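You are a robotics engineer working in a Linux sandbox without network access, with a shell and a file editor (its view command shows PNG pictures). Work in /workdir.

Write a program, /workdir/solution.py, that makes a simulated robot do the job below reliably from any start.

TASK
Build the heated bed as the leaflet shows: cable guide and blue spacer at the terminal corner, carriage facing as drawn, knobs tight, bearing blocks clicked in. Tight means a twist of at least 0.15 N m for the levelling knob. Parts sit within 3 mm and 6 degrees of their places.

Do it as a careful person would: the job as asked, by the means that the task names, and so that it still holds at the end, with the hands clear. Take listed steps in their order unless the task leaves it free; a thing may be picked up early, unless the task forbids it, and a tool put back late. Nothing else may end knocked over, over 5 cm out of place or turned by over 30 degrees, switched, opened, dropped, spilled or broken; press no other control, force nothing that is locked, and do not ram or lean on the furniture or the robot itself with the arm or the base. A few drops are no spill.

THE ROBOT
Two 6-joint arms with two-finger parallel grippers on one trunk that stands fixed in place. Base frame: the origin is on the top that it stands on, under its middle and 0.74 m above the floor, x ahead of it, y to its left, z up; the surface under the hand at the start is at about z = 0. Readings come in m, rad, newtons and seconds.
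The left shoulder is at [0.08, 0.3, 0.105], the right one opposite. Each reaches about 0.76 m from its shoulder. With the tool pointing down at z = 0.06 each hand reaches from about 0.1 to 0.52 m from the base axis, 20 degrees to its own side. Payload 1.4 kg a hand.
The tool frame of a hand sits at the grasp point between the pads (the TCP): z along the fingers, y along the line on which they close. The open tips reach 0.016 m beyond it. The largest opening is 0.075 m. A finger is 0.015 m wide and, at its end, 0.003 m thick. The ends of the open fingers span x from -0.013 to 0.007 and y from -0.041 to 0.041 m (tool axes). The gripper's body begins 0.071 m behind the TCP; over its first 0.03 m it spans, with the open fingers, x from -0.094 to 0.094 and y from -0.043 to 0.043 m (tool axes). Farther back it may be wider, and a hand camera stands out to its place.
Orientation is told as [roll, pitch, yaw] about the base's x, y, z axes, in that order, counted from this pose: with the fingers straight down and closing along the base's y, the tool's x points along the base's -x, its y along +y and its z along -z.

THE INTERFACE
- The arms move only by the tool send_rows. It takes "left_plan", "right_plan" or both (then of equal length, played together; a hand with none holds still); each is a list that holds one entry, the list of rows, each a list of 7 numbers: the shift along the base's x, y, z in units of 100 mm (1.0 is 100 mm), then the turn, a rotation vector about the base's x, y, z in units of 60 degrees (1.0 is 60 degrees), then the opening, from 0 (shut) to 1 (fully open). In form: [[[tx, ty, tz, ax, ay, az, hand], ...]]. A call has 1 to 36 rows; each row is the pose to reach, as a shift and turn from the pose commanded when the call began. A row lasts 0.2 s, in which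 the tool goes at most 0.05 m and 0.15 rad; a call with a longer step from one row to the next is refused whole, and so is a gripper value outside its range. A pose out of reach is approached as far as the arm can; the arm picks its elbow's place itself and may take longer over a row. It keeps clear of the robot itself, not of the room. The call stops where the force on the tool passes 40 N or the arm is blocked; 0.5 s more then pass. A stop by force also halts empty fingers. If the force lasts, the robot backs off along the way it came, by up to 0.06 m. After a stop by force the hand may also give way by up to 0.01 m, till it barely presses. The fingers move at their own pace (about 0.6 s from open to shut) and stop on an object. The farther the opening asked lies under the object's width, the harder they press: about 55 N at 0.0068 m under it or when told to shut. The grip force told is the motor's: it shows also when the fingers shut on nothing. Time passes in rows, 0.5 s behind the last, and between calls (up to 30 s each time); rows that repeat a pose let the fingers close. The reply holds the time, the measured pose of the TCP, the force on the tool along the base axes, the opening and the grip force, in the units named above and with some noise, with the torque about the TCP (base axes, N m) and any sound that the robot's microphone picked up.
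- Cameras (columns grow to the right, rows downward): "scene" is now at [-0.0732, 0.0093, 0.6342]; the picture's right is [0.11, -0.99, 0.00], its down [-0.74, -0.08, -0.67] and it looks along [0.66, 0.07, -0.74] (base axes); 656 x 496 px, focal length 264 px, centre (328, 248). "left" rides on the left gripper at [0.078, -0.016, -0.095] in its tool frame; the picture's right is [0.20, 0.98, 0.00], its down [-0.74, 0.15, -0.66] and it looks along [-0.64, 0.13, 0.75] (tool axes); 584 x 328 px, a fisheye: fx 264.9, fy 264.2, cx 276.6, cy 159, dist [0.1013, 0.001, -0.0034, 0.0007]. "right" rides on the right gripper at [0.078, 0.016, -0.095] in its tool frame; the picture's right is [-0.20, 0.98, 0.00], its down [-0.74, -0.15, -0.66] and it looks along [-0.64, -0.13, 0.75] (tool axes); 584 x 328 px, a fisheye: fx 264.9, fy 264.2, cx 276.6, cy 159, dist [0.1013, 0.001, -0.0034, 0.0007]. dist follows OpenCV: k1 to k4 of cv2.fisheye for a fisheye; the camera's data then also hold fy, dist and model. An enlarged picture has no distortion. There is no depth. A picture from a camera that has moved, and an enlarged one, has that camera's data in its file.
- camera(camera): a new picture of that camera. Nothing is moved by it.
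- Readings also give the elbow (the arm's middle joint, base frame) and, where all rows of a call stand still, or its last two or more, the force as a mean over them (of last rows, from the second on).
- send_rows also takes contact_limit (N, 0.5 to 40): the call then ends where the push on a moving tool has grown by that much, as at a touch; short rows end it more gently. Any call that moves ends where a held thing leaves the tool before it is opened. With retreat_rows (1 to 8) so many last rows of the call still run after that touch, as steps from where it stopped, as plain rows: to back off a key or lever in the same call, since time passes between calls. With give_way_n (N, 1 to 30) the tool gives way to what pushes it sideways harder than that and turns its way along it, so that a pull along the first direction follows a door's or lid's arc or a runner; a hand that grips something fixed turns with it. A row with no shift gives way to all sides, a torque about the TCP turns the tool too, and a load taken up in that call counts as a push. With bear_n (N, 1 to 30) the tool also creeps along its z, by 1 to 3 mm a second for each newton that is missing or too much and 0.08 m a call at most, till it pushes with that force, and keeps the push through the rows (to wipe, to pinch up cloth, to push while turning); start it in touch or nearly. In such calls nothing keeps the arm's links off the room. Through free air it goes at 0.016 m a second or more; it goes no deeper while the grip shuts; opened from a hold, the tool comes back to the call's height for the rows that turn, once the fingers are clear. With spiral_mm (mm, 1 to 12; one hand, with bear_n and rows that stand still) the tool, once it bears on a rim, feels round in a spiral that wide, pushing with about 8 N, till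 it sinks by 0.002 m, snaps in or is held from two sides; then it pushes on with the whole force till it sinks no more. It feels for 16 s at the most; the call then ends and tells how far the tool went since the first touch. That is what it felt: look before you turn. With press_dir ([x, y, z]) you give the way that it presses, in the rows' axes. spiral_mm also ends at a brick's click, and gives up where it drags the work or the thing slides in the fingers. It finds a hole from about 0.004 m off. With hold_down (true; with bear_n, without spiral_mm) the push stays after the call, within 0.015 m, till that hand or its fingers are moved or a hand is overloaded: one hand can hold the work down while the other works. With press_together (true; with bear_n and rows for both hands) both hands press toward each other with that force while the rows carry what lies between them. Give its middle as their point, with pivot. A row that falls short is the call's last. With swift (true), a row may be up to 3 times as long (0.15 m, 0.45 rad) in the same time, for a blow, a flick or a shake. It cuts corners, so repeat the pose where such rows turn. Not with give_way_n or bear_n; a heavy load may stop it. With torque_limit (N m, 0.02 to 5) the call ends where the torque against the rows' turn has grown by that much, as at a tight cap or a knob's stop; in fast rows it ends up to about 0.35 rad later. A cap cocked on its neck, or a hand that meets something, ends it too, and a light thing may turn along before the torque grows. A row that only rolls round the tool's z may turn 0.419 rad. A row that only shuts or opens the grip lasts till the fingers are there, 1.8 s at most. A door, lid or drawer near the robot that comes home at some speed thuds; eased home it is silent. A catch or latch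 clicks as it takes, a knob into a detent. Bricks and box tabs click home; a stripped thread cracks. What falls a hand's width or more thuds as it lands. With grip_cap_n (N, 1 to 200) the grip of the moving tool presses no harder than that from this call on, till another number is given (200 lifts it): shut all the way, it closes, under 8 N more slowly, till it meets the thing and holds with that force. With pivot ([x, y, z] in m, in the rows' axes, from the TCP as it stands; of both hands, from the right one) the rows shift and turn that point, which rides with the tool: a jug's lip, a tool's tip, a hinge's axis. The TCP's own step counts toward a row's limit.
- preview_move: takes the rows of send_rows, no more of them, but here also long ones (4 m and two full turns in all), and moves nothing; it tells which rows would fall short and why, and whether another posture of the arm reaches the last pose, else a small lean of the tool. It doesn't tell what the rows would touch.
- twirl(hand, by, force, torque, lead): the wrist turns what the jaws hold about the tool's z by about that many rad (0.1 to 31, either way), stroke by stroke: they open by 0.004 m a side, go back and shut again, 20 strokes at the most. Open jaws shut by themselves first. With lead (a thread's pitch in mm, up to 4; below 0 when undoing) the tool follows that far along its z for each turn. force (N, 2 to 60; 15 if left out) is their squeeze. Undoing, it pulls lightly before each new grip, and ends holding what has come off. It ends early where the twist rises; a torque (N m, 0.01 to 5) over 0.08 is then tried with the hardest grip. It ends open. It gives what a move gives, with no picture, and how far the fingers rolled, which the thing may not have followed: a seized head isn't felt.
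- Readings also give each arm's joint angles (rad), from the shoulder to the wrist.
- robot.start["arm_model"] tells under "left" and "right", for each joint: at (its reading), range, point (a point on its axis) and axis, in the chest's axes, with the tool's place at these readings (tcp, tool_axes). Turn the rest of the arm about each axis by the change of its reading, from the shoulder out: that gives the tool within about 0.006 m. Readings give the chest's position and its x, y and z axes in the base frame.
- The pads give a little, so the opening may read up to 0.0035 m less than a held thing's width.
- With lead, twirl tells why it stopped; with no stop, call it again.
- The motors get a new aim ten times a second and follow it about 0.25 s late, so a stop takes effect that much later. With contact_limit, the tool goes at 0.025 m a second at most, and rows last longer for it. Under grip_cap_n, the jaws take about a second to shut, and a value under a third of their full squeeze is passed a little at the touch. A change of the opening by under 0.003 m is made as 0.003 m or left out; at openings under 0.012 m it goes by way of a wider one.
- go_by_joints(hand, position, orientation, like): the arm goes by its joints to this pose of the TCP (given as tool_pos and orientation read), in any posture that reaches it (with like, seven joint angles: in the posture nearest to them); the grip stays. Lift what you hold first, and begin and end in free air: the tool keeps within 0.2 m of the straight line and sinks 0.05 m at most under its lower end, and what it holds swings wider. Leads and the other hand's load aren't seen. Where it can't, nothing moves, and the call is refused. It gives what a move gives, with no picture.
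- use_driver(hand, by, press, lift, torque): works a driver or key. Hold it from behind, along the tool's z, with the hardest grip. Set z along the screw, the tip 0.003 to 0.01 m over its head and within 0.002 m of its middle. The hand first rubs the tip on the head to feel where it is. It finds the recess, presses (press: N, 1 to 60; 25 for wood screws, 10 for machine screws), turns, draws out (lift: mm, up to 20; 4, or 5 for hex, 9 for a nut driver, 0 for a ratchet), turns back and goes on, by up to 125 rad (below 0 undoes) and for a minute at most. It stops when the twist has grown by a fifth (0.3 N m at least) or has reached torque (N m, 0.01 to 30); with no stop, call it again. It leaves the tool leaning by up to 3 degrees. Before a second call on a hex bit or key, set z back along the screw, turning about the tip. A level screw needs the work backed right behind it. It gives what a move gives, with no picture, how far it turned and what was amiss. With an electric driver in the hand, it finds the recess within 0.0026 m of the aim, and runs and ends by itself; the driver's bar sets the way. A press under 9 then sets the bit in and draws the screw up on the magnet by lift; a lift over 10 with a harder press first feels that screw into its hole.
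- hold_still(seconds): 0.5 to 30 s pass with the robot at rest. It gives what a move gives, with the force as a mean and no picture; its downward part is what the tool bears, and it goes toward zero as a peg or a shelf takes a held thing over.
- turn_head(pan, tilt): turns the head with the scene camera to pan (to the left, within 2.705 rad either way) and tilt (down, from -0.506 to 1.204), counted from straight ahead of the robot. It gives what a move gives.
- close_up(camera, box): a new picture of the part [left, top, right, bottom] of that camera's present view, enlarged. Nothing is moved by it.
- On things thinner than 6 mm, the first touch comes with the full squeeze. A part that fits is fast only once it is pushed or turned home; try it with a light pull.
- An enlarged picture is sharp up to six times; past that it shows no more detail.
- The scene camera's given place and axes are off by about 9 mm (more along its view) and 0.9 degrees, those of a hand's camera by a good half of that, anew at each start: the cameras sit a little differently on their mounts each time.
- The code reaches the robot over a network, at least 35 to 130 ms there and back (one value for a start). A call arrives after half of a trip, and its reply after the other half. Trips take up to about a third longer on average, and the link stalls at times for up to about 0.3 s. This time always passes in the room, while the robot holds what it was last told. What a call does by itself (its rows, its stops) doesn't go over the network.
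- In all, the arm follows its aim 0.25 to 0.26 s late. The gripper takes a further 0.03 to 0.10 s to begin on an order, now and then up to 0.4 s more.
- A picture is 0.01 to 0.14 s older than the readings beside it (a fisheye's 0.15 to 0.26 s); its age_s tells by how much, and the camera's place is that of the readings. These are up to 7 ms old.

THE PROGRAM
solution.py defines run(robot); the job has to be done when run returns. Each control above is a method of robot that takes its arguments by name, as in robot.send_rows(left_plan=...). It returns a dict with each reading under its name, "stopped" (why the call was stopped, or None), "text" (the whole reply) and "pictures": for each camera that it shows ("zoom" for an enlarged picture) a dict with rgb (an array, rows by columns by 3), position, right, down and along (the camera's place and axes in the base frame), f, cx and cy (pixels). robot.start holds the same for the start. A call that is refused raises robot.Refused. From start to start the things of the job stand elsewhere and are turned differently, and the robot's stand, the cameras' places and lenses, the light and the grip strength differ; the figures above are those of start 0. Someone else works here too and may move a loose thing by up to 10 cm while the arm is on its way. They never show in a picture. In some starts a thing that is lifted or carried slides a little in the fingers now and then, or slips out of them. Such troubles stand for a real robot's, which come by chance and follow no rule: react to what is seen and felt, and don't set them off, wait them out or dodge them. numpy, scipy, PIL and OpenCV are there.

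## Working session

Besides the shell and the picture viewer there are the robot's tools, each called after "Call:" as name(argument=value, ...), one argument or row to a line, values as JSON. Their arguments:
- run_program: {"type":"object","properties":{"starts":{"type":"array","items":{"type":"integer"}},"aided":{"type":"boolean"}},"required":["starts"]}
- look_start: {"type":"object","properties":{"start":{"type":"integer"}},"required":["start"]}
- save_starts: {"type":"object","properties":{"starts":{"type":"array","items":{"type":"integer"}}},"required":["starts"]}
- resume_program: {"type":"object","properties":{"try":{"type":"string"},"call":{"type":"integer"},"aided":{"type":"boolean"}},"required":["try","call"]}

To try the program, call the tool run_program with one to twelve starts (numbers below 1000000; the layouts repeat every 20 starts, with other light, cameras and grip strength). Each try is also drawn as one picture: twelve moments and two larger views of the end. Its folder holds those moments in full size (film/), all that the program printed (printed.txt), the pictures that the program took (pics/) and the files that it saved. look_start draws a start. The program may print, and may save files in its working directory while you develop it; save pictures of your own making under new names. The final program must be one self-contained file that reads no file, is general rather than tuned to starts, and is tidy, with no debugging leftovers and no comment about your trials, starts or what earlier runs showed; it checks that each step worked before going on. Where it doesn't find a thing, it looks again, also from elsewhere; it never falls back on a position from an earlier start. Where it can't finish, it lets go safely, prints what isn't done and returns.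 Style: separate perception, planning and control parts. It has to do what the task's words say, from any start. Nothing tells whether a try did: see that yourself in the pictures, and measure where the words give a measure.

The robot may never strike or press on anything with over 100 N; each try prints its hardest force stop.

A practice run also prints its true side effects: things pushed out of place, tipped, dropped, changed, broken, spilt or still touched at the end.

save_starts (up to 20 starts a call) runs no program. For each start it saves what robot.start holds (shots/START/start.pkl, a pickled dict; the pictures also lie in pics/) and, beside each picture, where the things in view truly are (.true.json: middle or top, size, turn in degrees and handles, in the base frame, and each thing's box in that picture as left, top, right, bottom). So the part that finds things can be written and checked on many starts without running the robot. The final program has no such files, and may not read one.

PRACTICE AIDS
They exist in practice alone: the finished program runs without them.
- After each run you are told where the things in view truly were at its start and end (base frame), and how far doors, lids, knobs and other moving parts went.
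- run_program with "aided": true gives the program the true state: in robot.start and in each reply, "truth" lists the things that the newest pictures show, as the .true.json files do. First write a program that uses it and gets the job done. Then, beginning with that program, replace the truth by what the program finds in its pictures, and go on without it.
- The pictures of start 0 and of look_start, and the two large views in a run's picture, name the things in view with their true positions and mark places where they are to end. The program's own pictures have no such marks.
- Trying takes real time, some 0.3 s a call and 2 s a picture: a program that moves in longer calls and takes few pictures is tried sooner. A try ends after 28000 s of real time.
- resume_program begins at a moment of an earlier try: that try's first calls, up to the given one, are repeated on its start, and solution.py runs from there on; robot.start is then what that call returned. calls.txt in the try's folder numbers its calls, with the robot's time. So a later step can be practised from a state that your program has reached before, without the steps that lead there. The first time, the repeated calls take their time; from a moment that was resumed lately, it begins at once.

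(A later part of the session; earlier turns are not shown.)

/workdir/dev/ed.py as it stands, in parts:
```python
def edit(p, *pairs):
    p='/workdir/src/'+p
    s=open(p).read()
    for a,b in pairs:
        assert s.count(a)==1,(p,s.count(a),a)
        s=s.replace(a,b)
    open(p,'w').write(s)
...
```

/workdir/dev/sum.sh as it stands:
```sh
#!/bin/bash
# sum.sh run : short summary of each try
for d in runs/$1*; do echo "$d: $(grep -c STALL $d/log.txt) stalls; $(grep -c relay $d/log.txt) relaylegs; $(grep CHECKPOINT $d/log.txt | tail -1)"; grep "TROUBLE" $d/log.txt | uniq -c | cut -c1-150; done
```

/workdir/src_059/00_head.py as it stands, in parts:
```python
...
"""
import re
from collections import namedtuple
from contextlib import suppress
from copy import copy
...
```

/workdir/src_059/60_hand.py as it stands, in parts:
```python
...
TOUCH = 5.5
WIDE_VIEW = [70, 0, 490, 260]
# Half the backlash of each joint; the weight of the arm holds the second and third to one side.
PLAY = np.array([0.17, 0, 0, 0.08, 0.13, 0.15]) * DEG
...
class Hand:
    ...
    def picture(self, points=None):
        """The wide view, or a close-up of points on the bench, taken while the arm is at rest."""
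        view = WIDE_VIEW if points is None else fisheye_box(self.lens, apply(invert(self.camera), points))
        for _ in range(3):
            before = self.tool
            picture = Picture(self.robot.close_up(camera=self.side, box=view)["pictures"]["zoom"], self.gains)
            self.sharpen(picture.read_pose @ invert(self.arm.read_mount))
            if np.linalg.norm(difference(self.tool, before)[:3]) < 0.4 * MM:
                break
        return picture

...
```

View /workdir/pics/m.png

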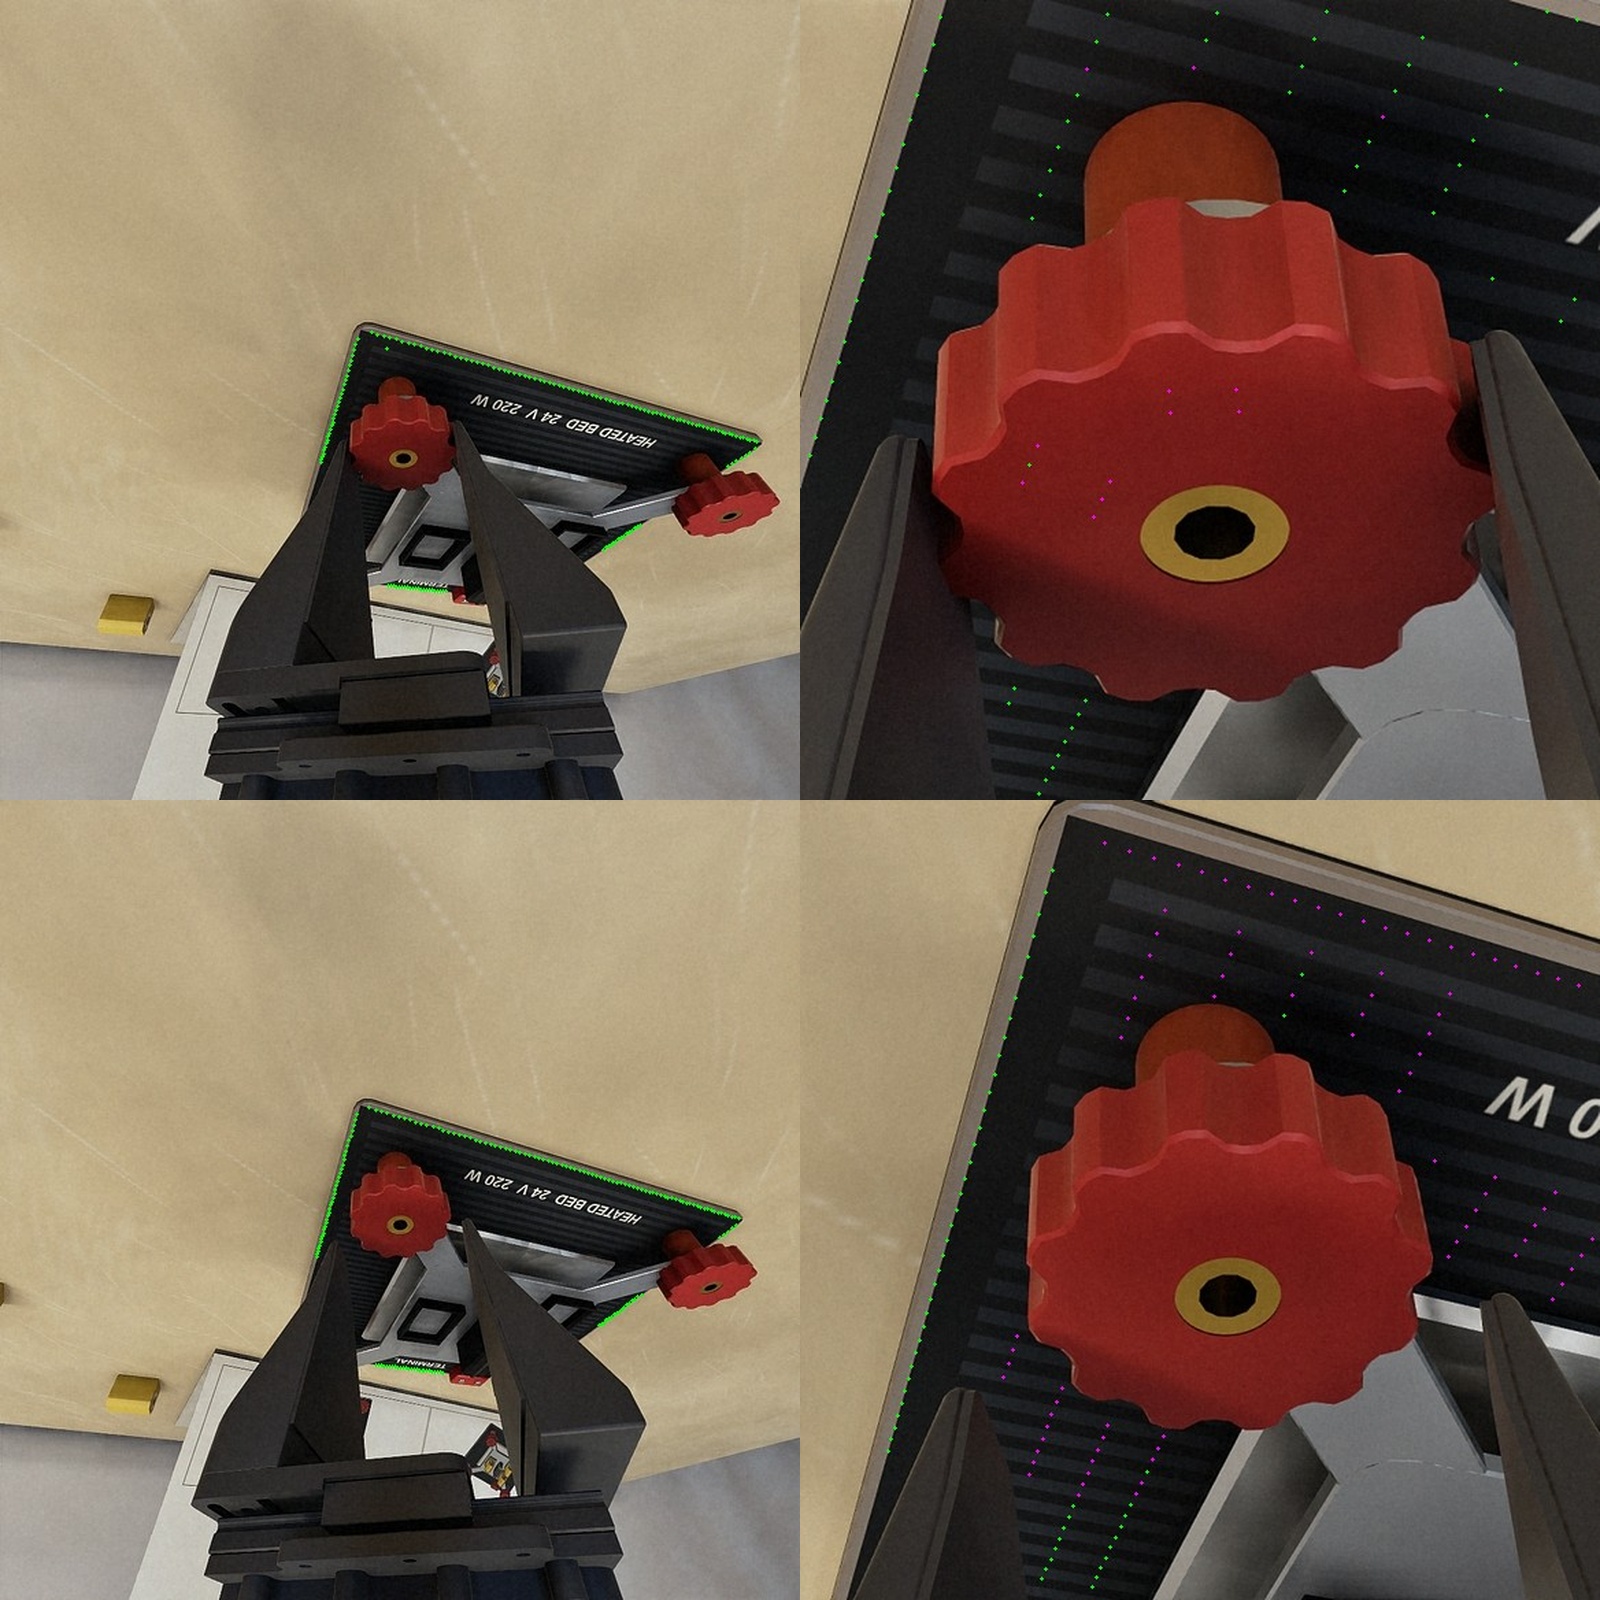

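```bash
cd /workdir/dev; head -30 ../src/00_head.py; cat > /tmp/e93.py <<'E'
from ed import *
edit('60_hand.py',
("""WIDE_VIEW = [70, 0, 490, 260]
""","""WIDE_VIEW, PICTURE_AGE = [70, 0, 490, 260], 0.26
"""),
("""            before = self.tool
            picture =""","""            before = self.tool
            time.sleep(PICTURE_AGE)
            picture ="""))
edit('00_head.py',("import re\n","import re\nimport time\n"))
E
PYTHONPATH=$PYTHONPATH:. python3 /tmp/e93.py; cd ..; python3 dev/build.py dev/x16.py; grep -n "import time\|\btime\b" solution.py | head -20
```

```text
"""Builds the heated bed of the leaflet with a two-armed robot.

The file has six parts:
  geometry    poses and convex solids
  models      shapes of the parts, the leaflet and the gripper
  perception  pictures, colour search and edge fitting
  planning    arm kinematics, calibration, clearances and grasps
  control     moving one hand in calibrated coordinates
  job         the steps of the leaflet, each with its check

Lengths are in metres and angles in radians unless a name or MM says otherwise.
A pose is a 4 x 4 matrix.  Every part has its origin in the middle of its
underside (the cable guide under its eye) and its z axis up.
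"""
import re
from collections import namedtuple
from contextlib import suppress
from copy import copy
from functools import lru_cache, partial
from itertools import product

import cv2
import numpy as np
from scipy.optimize import least_squares
from scipy.spatial import ConvexHull
from scipy.spatial.transform import Rotation

MM = 1e-3
DEG = np.pi / 180
UP = np.array([0.0, 0.0, 1.0])
2568 lines
16:import time
1530:            time.sleep(PICTURE_AGE)
2404:import pickle, time, traceback
2408:_T0 = time.time()
2424:    log("   .%d t%.1f %s n%d lag%s at%s y%.1f F%s w%.1f/%.0f" % (_N[1], r["time"], hand.side[0], len(aims), ((hand.aim - hand.motors) / DEG).round(1), (T[:3, 3] / MM).round(1), tool_yaw(T) / DEG, hand.force, hand.width / MM, r[hand.side + "_finger_force"]), "Tz%.2f" % r[hand.side + "_ft_torque"][2],
2425:        options or "", (r["stopped"] or "")[:90], [l for l in r["text"].splitlines() if not re.match(r"time|left_|right_|chest|head|stops so|stopped|\w+ joints allow", l)] or "")
2497:    d = dict(calls=_N[1], time=max(h.reply.get("time", 0) for h in job.hands), bed=job.bench.bed, leaflet=job.bench.leaflet, head=(job.head.error, job.head.gains),
2504:    log("CHECKPOINT", name, "calls", _N[1], "time", d["time"], "real %.0f" % (time.time() - _T0))
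```

Call:
run_program(
  starts=[231,232,233,234,235,236,237,239,240,228,309,290],
)

```text
start 231: the program ran to its end; ended at 1260 s after 1099 calls; force stops 0; side effects: none; picture: runs/062_start231/film.png
truly, at the start (base frame, m): heated bed middle [0.325, -0.08, 0.017], turned -89.0 degrees; cable guide middle [0.179, -0.198, 0.009], turned -160.0 degrees; short spacer middle [0.209, -0.418, 0.007], turned 0.0 degrees; tall spacer middle [0.33, -0.355, 0.009], turned -164.0 degrees; tall spacer middle [0.244, -0.233, 0.009], turned -164.0 degrees; tall spacer middle [0.181, -0.289, 0.009], turned 20.0 degrees; bed carriage middle [0.31, 0.223, 0.014], turned 30.0 degrees; levelling knob middle [0.479, -0.215, 0.007], turned -96.0 degrees; levelling knob middle [0.42, -0.253, 0.007], turned -93.0 degrees; levelling knob middle [0.345, -0.412, 0.007], turned -25.0 degrees; bearing block middle [0.451, -0.312, 0.013], turned -160.0 degrees; bearing block middle [0.457, -0.395, 0.013], turned -96.0 degrees; bearing block middle [0.634, -0.323, 0.013], turned 151.0 degrees; leaflet middle [0.619, -0.06, 0.133], turned -90.0 degrees
truly, at the end (base frame, m): heated bed middle [0.322, -0.083, 0.017], turned -91.0 degrees; bed carriage middle [0.322, -0.082, 0.036], turned -91.0 degrees; levelling knob middle [0.235, -0.167, 0.032], turned -124.0 degrees; levelling knob middle [0.405, -0.169, 0.032], turned -169.0 degrees; levelling knob middle [0.408, 0.001, 0.032], turned -149.0 degrees; levelling knob middle [0.238, 0.003, 0.032], turned 80.0 degrees; bearing block middle [0.299, -0.046, 0.039], turned -91.0 degrees; bearing block middle [0.347, -0.047, 0.039], turned -91.0 degrees; bearing block middle [0.322, -0.118, 0.039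], turned 89.0 degrees
undone []

start 232: the program ran to its end; ended at 1460 s after 1246 calls; force stops 0; side effects: none; picture: runs/062_start232/film.png
truly, at the start (base frame, m): heated bed middle [0.393, 0.185, 0.017], turned 23.0 degrees; cable guide middle [0.206, -0.037, 0.009], turned -127.0 degrees; short spacer middle [0.144, -0.197, 0.007], turned 107.0 degrees; tall spacer middle [0.12, -0.069, 0.009], turned 120.0 degrees; tall spacer middle [0.266, -0.009, 0.009], turned 60.0 degrees; tall spacer middle [0.438, -0.161, 0.009], turned -102.0 degrees; bed carriage middle [0.256, 0.502, 0.014], turned 165.0 degrees; levelling knob middle [0.333, -0.189, 0.007], turned -90.0 degrees; levelling knob middle [0.422, -0.039, 0.007], turned 69.0 degrees; levelling knob middle [0.33, -0.078, 0.007], turned -116.0 degrees; levelling knob middle [0.414, -0.232, 0.007], turned -171.0 degrees; bearing block middle [0.509, -0.05, 0.013], turned 85.0 degrees; bearing block middle [0.52, -0.095, 0.013], turned -76.0 degrees; bearing block middle [0.515, -0.148, 0.013], turned -67.0 degrees; leaflet middle [0.654, 0.093, 0.133], turned -91.0 degrees
truly, at the end (base frame, m): heated bed middle [0.391, 0.186, 0.017], turned 23.0 degrees; cable guide middle [0.277, 0.239, 0.012], turned 22.0 degrees; bed carriage middle [0.391, 0.186, 0.036], turned 23.0 degrees; levelling knob middle [0.502, 0.141, 0.032], turned -88.0 degrees; levelling knob middle [0.279, 0.231, 0.032], turned 28.0 degrees; levelling knob middle [0.436, 0.297, 0.032], turned -47.0 degrees; levelling knob middle [0.345, 0.075, 0.032], turned 154.0 degrees; bearing block middle [0.367, 0.15, 0.039], turned -157.0 degrees; bearing block middle [0.348, 0.194, 0.039], turned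 23.0 degrees; bearing block middle [0.424, 0.2, 0.039], turned 23.0 degrees; filament guide middle [0.285, -0.752, 0.045], turned -90.0 degrees; roller rest middle [0.285, -0.81, 0.011], turned -90.0 degrees; sample spool middle [0.44, -0.81, 0.075], turned -90.0 degrees
trouble: the fingers did not close on the knob
undone []

start 233: the program ran to its end; ended at 1569 s after 1501 calls; force stops 0; side effects: none; picture: runs/062_start233/film.png
truly, at the start (base frame, m): heated bed middle [0.327, 0.045, 0.017], turned -89.0 degrees; cable guide middle [0.274, -0.178, 0.009], turned -3.0 degrees; short spacer middle [0.31, -0.35, 0.007], turned -15.0 degrees; tall spacer middle [0.326, -0.213, 0.009], turned 119.0 degrees; tall spacer middle [0.379, -0.164, 0.009], turned -54.0 degrees; tall spacer middle [0.453, -0.183, 0.009], turned -149.0 degrees; bed carriage middle [0.403, 0.35, 0.014], turned -165.0 degrees; levelling knob middle [0.197, -0.14, 0.007], turned -1.0 degrees; levelling knob middle [0.44, -0.128, 0.007], turned 146.0 degrees; levelling knob middle [0.349, -0.274, 0.007], turned -107.0 degrees; levelling knob middle [0.404, -0.341, 0.007], turned -126.0 degrees; bearing block middle [0.514, -0.091, 0.013], turned -127.0 degrees; bearing block middle [0.535, -0.217, 0.013], turned 21.0 degrees; bearing block middle [0.589, -0.321, 0.013], turned 165.0 degrees; leaflet middle [0.658, 0.031, 0.133], turned -90.0 degrees
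truly, at the end (base frame, m): heated bed middle [0.325, 0.046, 0.017], turned -90.0 degrees; bed carriage middle [0.324, 0.047, 0.036], turned -90.0 degrees; levelling knob middle [0.41, 0.131, 0.032], turned 35.0 degrees; levelling knob middle [0.24, 0.131, 0.032], turned -156.0 degrees; levelling knob middle [0.41, -0.039, 0.032], turned 169.0 degrees; levelling knob middle [0.24, -0.039, 0.032], turned -115.0 degrees; bearing block middle [0.348, 0.083, 0.039], turned -90.0 degrees; bearing block middle [0.3, 0.083, 0.039], turned 90.0 degrees; bearing block middle [0.324, 0.011, 0.039], turned -89.0 degrees; filament guide middle [0.285, -0.852, 0.045], turned -90.0 degrees; spool roller middle [0.285, -0.904, 0.02], turned 0.0 degrees
trouble: the orange spacer 3 does not go on
undone []

start 234: the program ran to its end; ended at 1643 s after 1420 calls; force stops 0; side effects: none; picture: runs/062_start234/film.png
truly, at the start (base frame, m): heated bed middle [0.333, 0.039, 0.017], turned -16.0 degrees; cable guide middle [0.312, -0.164, 0.009], turned 113.0 degrees; short spacer middle [0.131, -0.265, 0.007], turned -172.0 degrees; tall spacer middle [0.113, -0.088, 0.009], turned -93.0 degrees; tall spacer middle [0.415, -0.15, 0.009], turned -59.0 degrees; tall spacer middle [0.219, -0.284, 0.009], turned 22.0 degrees; bed carriage middle [0.269, 0.34, 0.014], turned 23.0 degrees; levelling knob middle [0.31, -0.349, 0.007], turned -16.0 degrees; levelling knob middle [0.513, -0.049, 0.007], turned -3.0 degrees; levelling knob middle [0.375, -0.262, 0.007], turned -95.0 degrees; levelling knob middle [0.462, -0.422, 0.007], turned 98.0 degrees; bearing block middle [0.617, -0.171, 0.013], turned -42.0 degrees; bearing block middle [0.574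, -0.275, 0.013], turned 155.0 degrees; bearing block middle [0.525, -0.352, 0.013], turned -30.0 degrees; leaflet middle [0.648, 0.094, 0.133], turned -90.0 degrees
truly, at the end (base frame, m): heated bed middle [0.331, 0.036, 0.017], turned -17.0 degrees; bed carriage middle [0.33, 0.036, 0.036], turned -17.0 degrees; levelling knob middle [0.225, -0.021, 0.032], turned 5.0 degrees; levelling knob middle [0.274, 0.141, 0.032], turned -101.0 degrees; levelling knob middle [0.436, 0.092, 0.032], turned -3.0 degrees; levelling knob middle [0.387, -0.07, 0.032], turned -170.0 degrees; bearing block middle [0.289, 0.024, 0.039], turned -18.0 degrees; bearing block middle [0.365, 0.026, 0.039], turned 163.0 degrees; bearing block middle [0.303, 0.069, 0.039], turned -17.0 degrees; filament guide middle [0.285, -0.852, 0.045], turned -90.0 degrees; spool roller middle [0.285, -0.904, 0.02], turned 0.0 degrees
trouble: the right hand was stopped: the arm fell short
trouble: the right hand was stopped: the arm fell short
trouble: the right hand was stopped: the arm fell short
trouble: the right hand was stopped: the arm fell short
trouble: the right hand was stopped: the arm fell short
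trouble: the right hand was stopped: the arm fell short
trouble: the right hand was stopped: the arm fell short
trouble: the right hand was stopped: the arm fell short
trouble: the right hand was stopped: the arm fell short
trouble: the right hand was stopped: the arm fell short
trouble: the right hand was stopped: the arm fell short
trouble: the knob is not seen where it was
trouble: the knob 2 jams on its stud
undone []

start 235: the program ran to its end; ended at 1720 s after 1639 calls; force stops 0; side effects: none; picture: runs/062_start235/film.png
truly, at the start (base frame, m): heated bed middle [0.403, 0.115, 0.017], turned 80.0 degrees; cable guide middle [0.236, -0.09, 0.009], turned 0.0 degrees; short spacer middle [0.382, -0.298, 0.007], turned 146.0 degrees; tall spacer middle [0.156, -0.202, 0.009], turned 39.0 degrees; tall spacer middle [0.348, -0.152, 0.009], turned 172.0 degrees; tall spacer middle [0.373, -0.074, 0.009], turned -81.0 degrees; bed carriage middle [0.359, 0.406, 0.014], turned 165.0 degrees; levelling knob middle [0.449, -0.362, 0.007], turned -74.0 degrees; levelling knob middle [0.494, -0.113, 0.007], turned -92.0 degrees; levelling knob middle [0.383, -0.22, 0.007], turned 57.0 degrees; levelling knob middle [0.44, -0.293, 0.007], turned -83.0 degrees; bearing block middle [0.437, -0.088, 0.013], turned 14.0 degrees; bearing block middle [0.471, -0.2, 0.013], turned -48.0 degrees; bearing block middle [0.559, -0.3, 0.013], turned 123.0 degrees; leaflet middle [0.67, 0.064, 0.133], turned -90.0 degrees
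truly, at the end (base frame, m): heated bed middle [0.41, 0.119, 0.017], turned 77.0 degrees; cable guide middle [0.299, 0.056, 0.012], turned 77.0 degrees; tall spacer middle [0.512, 0.183, 0.013], turned 97.0 degrees; bed carriage middle [0.41, 0.119, 0.036], turned 77.0 degrees; levelling knob middle [0.474, 0.017, 0.032], turned -59.0 degrees; levelling knob middle [0.512, 0.183, 0.032], turned -63.0 degrees; levelling knob middle [0.346, 0.22, 0.032], turned 79.0 degrees; levelling knob middle [0.308, 0.055, 0.032], turned 177.0 degrees; bearing block middle [0.418, 0.154, 0.039], turned 77.0 degrees; bearing block middle [0.379, 0.089, 0.039], turned 77.0 degrees; bearing block middle [0.426, 0.078, 0.039], turned -102.0 degrees; filament guide middle [0.285, -0.852, 0.045], turned -90.0 degrees; spool roller middle [0.285, -0.904, 0.02], turned 0.0 degrees
trouble: the orange spacer 3 does not go on
trouble: the bearing block 1 has not clicked in
undone []

start 236: the program ran to its end; ended at 1475 s after 1258 calls; force stops 0; side effects: none; picture: runs/062_start236/film.png
truly, at the start (base frame, m): heated bed middle [0.339, 0.087, 0.017], turned -169.0 degrees; cable guide middle [0.188, -0.143, 0.009], turned 84.0 degrees; short spacer middle [0.366, -0.364, 0.007], turned -125.0 degrees; tall spacer middle [0.204, -0.236, 0.009], turned 149.0 degrees; tall spacer middle [0.226, -0.089, 0.009], turned -113.0 degrees; tall spacer middle [0.384, -0.275, 0.009], turned -10.0 degrees; bed carriage middle [0.268, 0.349, 0.014], turned 85.0 degrees; levelling knob middle [0.278, -0.323, 0.007], turned -94.0 degrees; levelling knob middle [0.368, -0.083, 0.007], turned -6.0 degrees; levelling knob middle [0.357, -0.179, 0.007], turned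 -8.0 degrees; levelling knob middle [0.259, -0.249, 0.007], turned 133.0 degrees; bearing block middle [0.446, -0.132, 0.013], turned 167.0 degrees; bearing block middle [0.485, -0.212, 0.013], turned 122.0 degrees; bearing block middle [0.5, -0.299, 0.013], turned -22.0 degrees; leaflet middle [0.583, 0.052, 0.133], turned -89.0 degrees
truly, at the end (base frame, m): heated bed middle [0.332, 0.094, 0.017], turned -172.0 degrees; cable guide middle [0.43, 0.014, 0.012], turned -171.0 degrees; tall spacer middle [0.261, -0.002, 0.013], turned -161.0 degrees; bed carriage middle [0.332, 0.094, 0.036], turned -172.0 degrees; levelling knob middle [0.26, -0.002, 0.032], turned -66.0 degrees; levelling knob middle [0.404, 0.19, 0.032], turned 27.0 degrees; levelling knob middle [0.429, 0.022, 0.032], turned -118.0 degrees; levelling knob middle [0.236, 0.166, 0.032], turned 174.0 degrees; bearing block middle [0.364, 0.123, 0.039], turned 8.0 degrees; bearing block middle [0.296, 0.089, 0.039], turned -172.0 degrees; bearing block middle [0.371, 0.075, 0.039], turned 8.0 degrees; filament guide middle [0.235, -0.852, 0.045], turned -90.0 degrees; spool roller middle [0.235, -0.904, 0.02], turned 0.0 degrees; roller rest middle [0.235, -0.91, 0.011], turned -90.0 degrees
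undone []

start 237: the program ran to its end; ended at 1379 s after 1267 calls; force stops 0; side effects: none; picture: runs/062_start237/film.png
truly, at the start (base frame, m): heated bed middle [0.309, 0.154, 0.017], turned -95.0 degrees; cable guide middle [0.255, -0.124, 0.009], turned 159.0 degrees; short spacer middle [0.183, -0.145, 0.007], turned -90.0 degrees; tall spacer middle [0.172, -0.085, 0.009], turned 147.0 degrees; tall spacer middle [0.204, -0.046, 0.009], turned 64.0 degrees; tall spacer middle [0.33, -0.166, 0.009], turned -29.0 degrees; bed carriage middle [0.289, 0.467, 0.014], turned 53.0 degrees; levelling knob middle [0.318, -0.238, 0.007], turned 154.0 degrees; levelling knob middle [0.368, -0.019, 0.007], turned -79.0 degrees; levelling knob middle [0.429, -0.131, 0.007], turned -89.0 degrees; levelling knob middle [0.391, -0.194, 0.007], turned -109.0 degrees; bearing block middle [0.474, 0.005, 0.013], turned -169.0 degrees; bearing block middle [0.461, -0.06, 0.013], turned -15.0 degrees; bearing block middle [0.562, -0.209, 0.013], turned 164.0 degrees; leaflet middle [0.607, 0.171, 0.133], turned -88.0 degrees
truly, at the end (base frame, m): heated bed middle [0.311, 0.155, 0.017], turned -97.0 degrees; tall spacer middle [0.386, 0.061, 0.013], turned -33.0 degrees; bed carriage middle [0.312, 0.154, 0.036], turned -97.0 degrees; levelling knob middle [0.386, 0.061, 0.032], turned -168.0 degrees; levelling knob middle [0.237, 0.249, 0.032], turned -151.0 degrees; levelling knob middle [0.405, 0.229, 0.032], turned -30.0 degrees; levelling knob middle [0.217, 0.08, 0.032], turned -117.0 degrees; bearing block middle [0.292, 0.193, 0.039], turned -97.0 degrees; bearing block middle [0.34, 0.187, 0.039], turned -97.0 degrees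; bearing block middle [0.308, 0.119, 0.039], turned -97.0 degrees; filament guide middle [0.235, -0.752, 0.045], turned -90.0 degrees; spool roller middle [0.235, -0.804, 0.02], turned 0.0 degrees; roller rest middle [0.235, -0.81, 0.011], turned -90.0 degrees; spool roller middle [0.235, -0.859, 0.02], turned 0.0 degrees; sample spool middle [0.39, -0.81, 0.075], turned -90.0 degrees; spool chock middle [0.39, -0.81, 0.013], turned -90.0 degrees
trouble: the orange spacer 1 jams on its stud
undone []

start 239: the program ran to its end; ended at 1364 s after 1228 calls; force stops 0; side effects: none; picture: runs/062_start239/film.png
truly, at the start (base frame, m): heated bed middle [0.289, 0.024, 0.017], turned -7.0 degrees; cable guide middle [0.072, -0.052, 0.009], turned -114.0 degrees; short spacer middle [0.193, -0.424, 0.007], turned -162.0 degrees; tall spacer middle [0.167, -0.21, 0.009], turned 164.0 degrees; tall spacer middle [0.355, -0.146, 0.009], turned -88.0 degrees; tall spacer middle [0.209, -0.131, 0.009], turned -129.0 degrees; bed carriage middle [0.349, 0.334, 0.014], turned 40.0 degrees; levelling knob middle [0.23, -0.303, 0.007], turned 176.0 degrees; levelling knob middle [0.379, -0.204, 0.007], turned -90.0 degrees; levelling knob middle [0.274, -0.157, 0.007], turned -90.0 degrees; levelling knob middle [0.473, -0.338, 0.007], turned -77.0 degrees; bearing block middle [0.468, -0.147, 0.013], turned -56.0 degrees; bearing block middle [0.447, -0.271, 0.013], turned -120.0 degrees; bearing block middle [0.53, -0.297, 0.013], turned -26.0 degrees; leaflet middle [0.608, -0.031, 0.133], turned -88.0 degrees
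truly, at the end (base frame, m): heated bed middle [0.287, 0.02, 0.017], turned -11.0 degrees; bed carriage middle [0.288, 0.019, 0.036], turned -11.0 degrees; levelling knob middle [0.187, -0.047, 0.032], turned -138.0 degrees; levelling knob middle [0.388, 0.086, 0.032], turned -110.0 degrees; levelling knob middle [0.221, 0.12, 0.032], turned -62.0 degrees; levelling knob middle [0.354, -0.081, 0.032], turned -17.0 degrees; bearing block middle [0.323, 0.012, 0.039], turned -11.0 degrees; bearing block middle [0.257, 0.05, 0.039], turned -12.0 degrees; bearing block middle [0.248, 0.003, 0.039], turned -11.0 degrees; filament guide middle [0.235, -0.902, 0.045], turned -90.0 degrees
trouble: no hand can take the cable guide where it lies and bring it to its place
trouble: no hand can take the cable guide where it lies and bring it to its place
trouble: no hand can take the cable guide where it lies and bring it to its place
trouble: no clear way for the hand
undone []

start 240: the program ran to its end; ended at 1473 s after 1292 calls; force stops 0; side effects: none; picture: runs/062_start240/film.png
truly, at the start (base frame, m): heated bed middle [0.337, 0.079, 0.017], turned -98.0 degrees; cable guide middle [0.261, -0.076, 0.009], turned -102.0 degrees; short spacer middle [0.184, -0.162, 0.007], turned -26.0 degrees; tall spacer middle [0.236, -0.205, 0.009], turned 34.0 degrees; tall spacer middle [0.212, -0.121, 0.009], turned -67.0 degrees; tall spacer middle [0.301, -0.198, 0.009], turned 10.0 degrees; bed carriage middle [0.301, 0.373, 0.014], turned 91.0 degrees; levelling knob middle [0.306, -0.289, 0.007], turned -72.0 degrees; levelling knob middle [0.456, -0.113, 0.007], turned -100.0 degrees; levelling knob middle [0.389, -0.098, 0.007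], turned -151.0 degrees; levelling knob middle [0.384, -0.204, 0.007], turned 29.0 degrees; bearing block middle [0.496, -0.182, 0.013], turned 165.0 degrees; bearing block middle [0.563, -0.173, 0.013], turned 79.0 degrees; bearing block middle [0.61, -0.293, 0.013], turned 43.0 degrees; leaflet middle [0.619, 0.09, 0.133], turned -90.0 degrees
truly, at the end (base frame, m): heated bed middle [0.342, 0.08, 0.017], turned -103.0 degrees; tall spacer middle [0.406, -0.021, 0.013], turned 37.0 degrees; bed carriage middle [0.342, 0.081, 0.036], turned -103.0 degrees; levelling knob middle [0.406, -0.022, 0.032], turned 0.0 degrees; levelling knob middle [0.445, 0.144, 0.032], turned -68.0 degrees; levelling knob middle [0.279, 0.182, 0.032], turned 164.0 degrees; levelling knob middle [0.24, 0.017, 0.032], turned 29.0 degrees; bearing block middle [0.326, 0.121, 0.039], turned -103.0 degrees; bearing block middle [0.373, 0.11, 0.039], turned -104.0 degrees; bearing block middle [0.333, 0.045, 0.039], turned 77.0 degrees; filament guide middle [0.235, -0.802, 0.045], turned -90.0 degrees; spool roller middle [0.235, -0.854, 0.02], turned 0.0 degrees; roller rest middle [0.235, -0.86, 0.011], turned -90.0 degrees; spool roller middle [0.235, -0.909, 0.02], turned 0.0 degrees
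undone []

start 228: the program ran to its end; ended at 1318 s after 1123 calls; force stops 0; side effects: none; picture: runs/062_start228/film.png
truly, at the start (base frame, m): heated bed middle [0.301, 0.032, 0.017], turned -101.0 degrees; cable guide middle [0.054, -0.106, 0.009], turned 101.0 degrees; short spacer middle [0.074, -0.433, 0.007], turned -4.0 degrees; tall spacer middle [0.138, -0.188, 0.009], turned -53.0 degrees; tall spacer middle [0.295, -0.125, 0.009], turned -28.0 degrees; tall spacer middle [0.283, -0.199, 0.009], turned -19.0 degrees; bed carriage middle [0.247, 0.317, 0.014], turned 25.0 degrees; levelling knob middle [0.329, -0.463, 0.007], turned 11.0 degrees; levelling knob middle [0.402, -0.177, 0.007], turned -22.0 degrees; levelling knob middle [0.214, -0.161, 0.007], turned 108.0 degrees; levelling knob middle [0.451, -0.344, 0.007], turned -72.0 degrees; bearing block middle [0.524, -0.184, 0.013], turned 41.0 degrees; bearing block middle [0.516, -0.291, 0.013], turned 172.0 degrees; bearing block middle [0.288, -0.323, 0.013], turned -67.0 degrees; leaflet middle [0.59, 0.094, 0.133], turned -80.0 degrees
truly, at the end (base frame, m): heated bed middle [0.309, 0.032, 0.017], turned -104.0 degrees; bed carriage middle [0.309, 0.033, 0.036], turned -104.0 degrees; levelling knob middle [0.371, -0.071, 0.032], turned 94.0 degrees; levelling knob middle [0.248, 0.135, 0.032], turned 9.0 degrees; levelling knob middle [0.206, -0.03, 0.032], turned 113.0 degrees; levelling knob middle [0.412, 0.093, 0.032], turned -66.0 degrees; bearing block middle [0.3, -0.002, 0.039], turned 76.0 degrees; bearing block middle [0.294, 0.074, 0.039], turned -105.0 degrees; bearing block middle [0.341, 0.062, 0.039], turned 75.0 degrees;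 filament guide middle [0.235, -0.902, 0.045], turned -90.0 degrees
undone []

start 309: the program ran to its end; ended at 1737 s after 1579 calls; force stops 0; side effects: none; picture: runs/062_start309/film.png
truly, at the start (base frame, m): heated bed middle [0.386, 0.05, 0.017], turned -80.0 degrees; cable guide middle [0.354, -0.176, 0.009], turned -21.0 degrees; short spacer middle [0.254, -0.258, 0.007], turned -115.0 degrees; tall spacer middle [0.184, -0.229, 0.009], turned -9.0 degrees; tall spacer middle [0.441, -0.118, 0.009], turned 100.0 degrees; tall spacer middle [0.329, -0.284, 0.009], turned 69.0 degrees; bed carriage middle [0.333, 0.353, 0.014], turned -91.0 degrees; levelling knob middle [0.318, -0.39, 0.007], turned -171.0 degrees; levelling knob middle [0.425, -0.171, 0.007], turned -34.0 degrees; levelling knob middle [0.404, -0.263, 0.007], turned 50.0 degrees; levelling knob middle [0.42, -0.334, 0.007], turned -173.0 degrees; bearing block middle [0.621, -0.143, 0.013], turned -174.0 degrees; bearing block middle [0.507, -0.236, 0.013], turned 171.0 degrees; bearing block middle [0.475, -0.409, 0.013], turned -65.0 degrees; leaflet middle [0.644, 0.11, 0.133], turned -95.0 degrees
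truly, at the end (base frame, m): heated bed middle [0.386, 0.052, 0.017], turned -82.0 degrees; bed carriage middle [0.385, 0.053, 0.036], turned -82.0 degrees; levelling knob middle [0.313, -0.043, 0.032], turned -160.0 degrees; levelling knob middle [0.459, 0.148, 0.032], turned 47.0 degrees; levelling knob middle [0.29, 0.126, 0.032], turned 90.0 degrees; levelling knob middle [0.481, -0.021, 0.032], turned 176.0 degrees; bearing block middle [0.39, 0.018, 0.039], turned 98.0 degrees; bearing block middle [0.405, 0.092, 0.039], turned -83.0 degrees; bearing block middle [0.357, 0.086, 0.039], turned -82.0 degrees; spool roller middle [0.285, -0.904, 0.02], turned 0.0 degrees; roller rest middle [0.285, -0.91, 0.011], turned -90.0 degrees
undone []

start 290: the program ran to its end; ended at 1590 s after 1432 calls; force stops 0; side effects: none; picture: runs/062_start290/film.png
truly, at the start (base frame, m): heated bed middle [0.385, 0.072, 0.017], turned -80.0 degrees; cable guide middle [0.259, -0.091, 0.009], turned -74.0 degrees; short spacer middle [0.237, -0.237, 0.007], turned 178.0 degrees; tall spacer middle [0.277, -0.246, 0.009], turned -99.0 degrees; tall spacer middle [0.402, -0.087, 0.009], turned 15.0 degrees; tall spacer middle [0.349, -0.104, 0.009], turned -140.0 degrees; bed carriage middle [0.331, 0.381, 0.014], turned -64.0 degrees; levelling knob middle [0.216, -0.306, 0.007], turned -40.0 degrees; levelling knob middle [0.394, -0.168, 0.007], turned -8.0 degrees; levelling knob middle [0.465, -0.196, 0.007], turned 25.0 degrees; levelling knob middle [0.36, -0.312, 0.007], turned -48.0 degrees; bearing block middle [0.471, -0.117, 0.013], turned 93.0 degrees; bearing block middle [0.638, -0.231, 0.013], turned 103.0 degrees;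 bearing block middle [0.507, -0.289, 0.013], turned 175.0 degrees; leaflet middle [0.669, 0.04, 0.133], turned -90.0 degrees
truly, at the end (base frame, m): heated bed middle [0.381, 0.079, 0.017], turned -81.0 degrees; tall spacer middle [0.477, 0.007, 0.013], turned 26.0 degrees; bed carriage middle [0.381, 0.08, 0.036], turned -82.0 degrees; levelling knob middle [0.309, -0.017, 0.032], turned 2.0 degrees; levelling knob middle [0.452, 0.176, 0.032], turned 73.0 degrees; levelling knob middle [0.284, 0.151, 0.032], turned 60.0 degrees; levelling knob middle [0.477, 0.008, 0.032], turned -117.0 degrees; bearing block middle [0.399, 0.119, 0.039], turned 99.0 degrees; bearing block middle [0.386, 0.044, 0.039], turned 99.0 degrees; bearing block middle [0.352, 0.112, 0.039], turned -83.0 degrees; spool roller middle [0.285, -0.904, 0.02], turned 0.0 degrees; roller rest middle [0.285, -0.91, 0.011], turned -90.0 degrees
undone []
```

```bash
cd /workdir; bash dev/sum.sh 062 | cut -c1-130; grep -n -E "^(leg|TROUBLE|sweep)" runs/062_start234/log.txt | cut -c1-170 | sed -n '8,50p'
```

```text
runs/062_start228: 3 stalls; 1 relaylegs; CHECKPOINT end calls 1121 time 1316.10 real 1756
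runs/062_start231: 1 stalls; 2 relaylegs; CHECKPOINT end calls 1097 time 1258.70 real 1752
runs/062_start232: 4 stalls; 4 relaylegs; CHECKPOINT end calls 1244 time 1458.50 real 1933
      1 TROUBLE install the fingers did not close on the knob 
runs/062_start233: 17 stalls; 2 relaylegs; CHECKPOINT end calls 1499 time 1567.60 real 2059
      1 TROUBLE install the orange spacer 3 does not go on 
runs/062_start234: 3 stalls; 13 relaylegs; CHECKPOINT end calls 1418 time 1641.90 real 2040
     11 TROUBLE install the right hand was stopped: the arm fell short 
      1 TROUBLE install the knob is not seen where it was 
      1 TROUBLE install the knob 2 jams on its stud 
runs/062_start235: 13 stalls; 3 relaylegs; CHECKPOINT end calls 1637 time 1718.90 real 2294
      1 TROUBLE install the orange spacer 3 does not go on 
      1 TROUBLE install the bearing block 1 has not clicked in 
runs/062_start236: 5 stalls; 4 relaylegs; CHECKPOINT end calls 1256 time 1473.30 real 1924
runs/062_start237: 7 stalls; 1 relaylegs; CHECKPOINT end calls 1265 time 1377.90 real 1925
      1 TROUBLE install the orange spacer 1 jams on its stud 
runs/062_start239: 9 stalls; 1 relaylegs; CHECKPOINT end calls 1226 time 1362.70 real 1863
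      3 TROUBLE install no hand can take the cable guide where it lies and bring it to its place 
      1 TROUBLE install no clear way for the hand 
runs/062_start240: 8 stalls; 4 relaylegs; CHECKPOINT end calls 1290 time 1471.70 real 1929
runs/062_start290: 6 stalls; 5 relaylegs; CHECKPOINT end calls 1430 time 1588.90 real 2116
runs/062_start309: 5 stalls; 6 relaylegs; CHECKPOINT end calls 1577 time 1736.30 real 2301
184:TROUBLE install the right hand was stopped: the arm fell short 
195:leg blue spacer right 0 -24.00 [127.8 -261.4 0.0 | 0.0 0.0] relay [185.0 -75.0 0.0 | -30.0 0.0] -1.40 -0.11
197:TROUBLE install the right hand was stopped: the arm fell short 
215:leg blue spacer right 0 -24.00 [129.3 -261.8 0.0 | 0.0 0.0] relay [185.0 -75.0 0.0 | -30.0 0.0] -1.96 -0.11
217:TROUBLE install the right hand was stopped: the arm fell short 
229:leg blue spacer right 0 -24.00 [127.5 -261.2 0.0 | 0.0 0.0] relay [185.0 -75.0 0.0 | -30.0 0.0] -2.42 -0.11
231:TROUBLE install the right hand was stopped: the arm fell short 
250:leg blue spacer right 0 -24.00 [129.3 -261.8 0.0 | 0.0 0.0] relay [185.0 -75.0 0.0 | -30.0 0.0] -2.96 -0.11
252:TROUBLE install the right hand was stopped: the arm fell short 
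265:leg blue spacer right 0 -24.00 [127.8 -261.4 0.0 | 0.0 0.0] relay [185.0 -75.0 0.0 | -30.0 0.0] -3.40 -0.11
267:TROUBLE install the right hand was stopped: the arm fell short 
286:leg blue spacer right 0 -24.00 [129.4 -261.8 0.0 | 0.0 0.0] relay [185.0 -75.0 0.0 | -30.0 0.0] -3.96 -0.11
288:TROUBLE install the right hand was stopped: the arm fell short 
301:leg blue spacer right 0 -24.00 [127.5 -261.4 0.0 | 0.0 0.0] relay [185.0 -75.0 0.0 | -30.0 0.0] -4.46 -0.11
303:TROUBLE install the right hand was stopped: the arm fell short 
324:leg blue spacer right 0 -24.00 [129.2 -261.7 0.0 | 0.0 0.0] relay [185.0 -75.0 0.0 | -30.0 0.0] -5.25 -0.11
360:leg blue spacer left 0 8.00 [185.8 -74.5 0.0 | -29.9 0.0]  [268.8 149.1 8.0 | -105.8 0.0] 0.93 -0.34
436:leg orange spacer 1 left 0 15.00 [108.3 -87.0 0.0 | 0.0 0.0]  [432.2 102.1 4.0 | -30.8 0.0] 0.84 0.23
496:leg orange spacer 3 right 0 8.00 [415.5 -145.0 0.0 | 0.0 0.0]  [222.9 -16.3 4.0 | 59.3 0.0] 0.92 0.32
563:leg orange spacer 2 right 0 8.00 [214.5 -279.1 0.0 | 0.0 0.0]  [386.6 -60.5 4.0 | 29.1 0.0] 0.88 0.30
629:leg carriage left -90 8.00 [260.0 344.0 0.0 | 25.0 0.0]  [326.9 43.5 22.0 | -15.9 0.0] 0.69 0.73
685:leg knob 1 right 0 28.00 [503.9 -39.7 0.0 | 0.0 0.0]  [268.8 148.8 25.0 | 104.3 0.0] 0.53 0.39
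690:TROUBLE install the knob is not seen where it was 
696:leg knob 1 left 0 22.00 [479.2 8.2 0.0 | 0.0 0.0]  [268.8 148.8 25.0 | -75.7 0.0] 0.33 0.53
746:sweep left 30 8.00 3.76
864:leg knob 2 right 0 28.00 [373.8 -254.3 0.0 | 0.0 0.0]  [432.0 104.9 25.0 | 44.4 0.0] 0.50 -0.03
909:TROUBLE install the knob 2 jams on its stud 
935:leg knob 2 right 0 8.00 [387.2 -249.8 0.0 | 0.0 0.0] relay [210.0 -100.0 0.0 | 60.0 0.0] 0.92 0.92
969:leg knob 2 left 0 8.00 [212.1 -98.3 0.0 | 59.9 0.0]  [431.9 106.2 25.0 | 14.5 0.0] 0.93 0.74
1019:sweep left 30 8.00 3.66
1144:leg knob 4 right 0 8.00 [309.2 -344.3 -0.0 | 15.0 0.0]  [222.7 -8.3 25.0 | 43.9 0.0] 0.94 0.90
1242:sweep right 29 8.00 3.62
1354:leg knob 3 right 0 8.00 [461.2 -414.9 0.0 | 15.0 0.0]  [381.6 -56.7 25.0 | 104.1 0.0] 0.94 0.72
1402:sweep right 29 8.00 3.58
1516:leg bearing block 1 right 90 15.00 [524.8 -344.1 0.0 | 150.0 0.0]  [297.2 74.5 25.0 | -16.1 0.0] 0.33 0.06
1569:leg bearing block 3 right 0 28.00 [573.7 -265.2 0.0 | 150.0 0.0]  [359.9 32.5 25.0 | -16.1 0.0] 0.34 -0.45
1636:leg bearing block 2 right 90 50.00 [618.2 -161.5 -0.0 | 135.0 0.0] relay [435.0 -150.0 0.0 | -60.0 0.0] -0.65 -0.59
1699:leg bearing block 2 right 90 8.00 [436.1 -149.9 0.0 | -58.6 0.0]  [285.4 29.0 25.0 | -16.5 0.0] 0.91 0.13
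```

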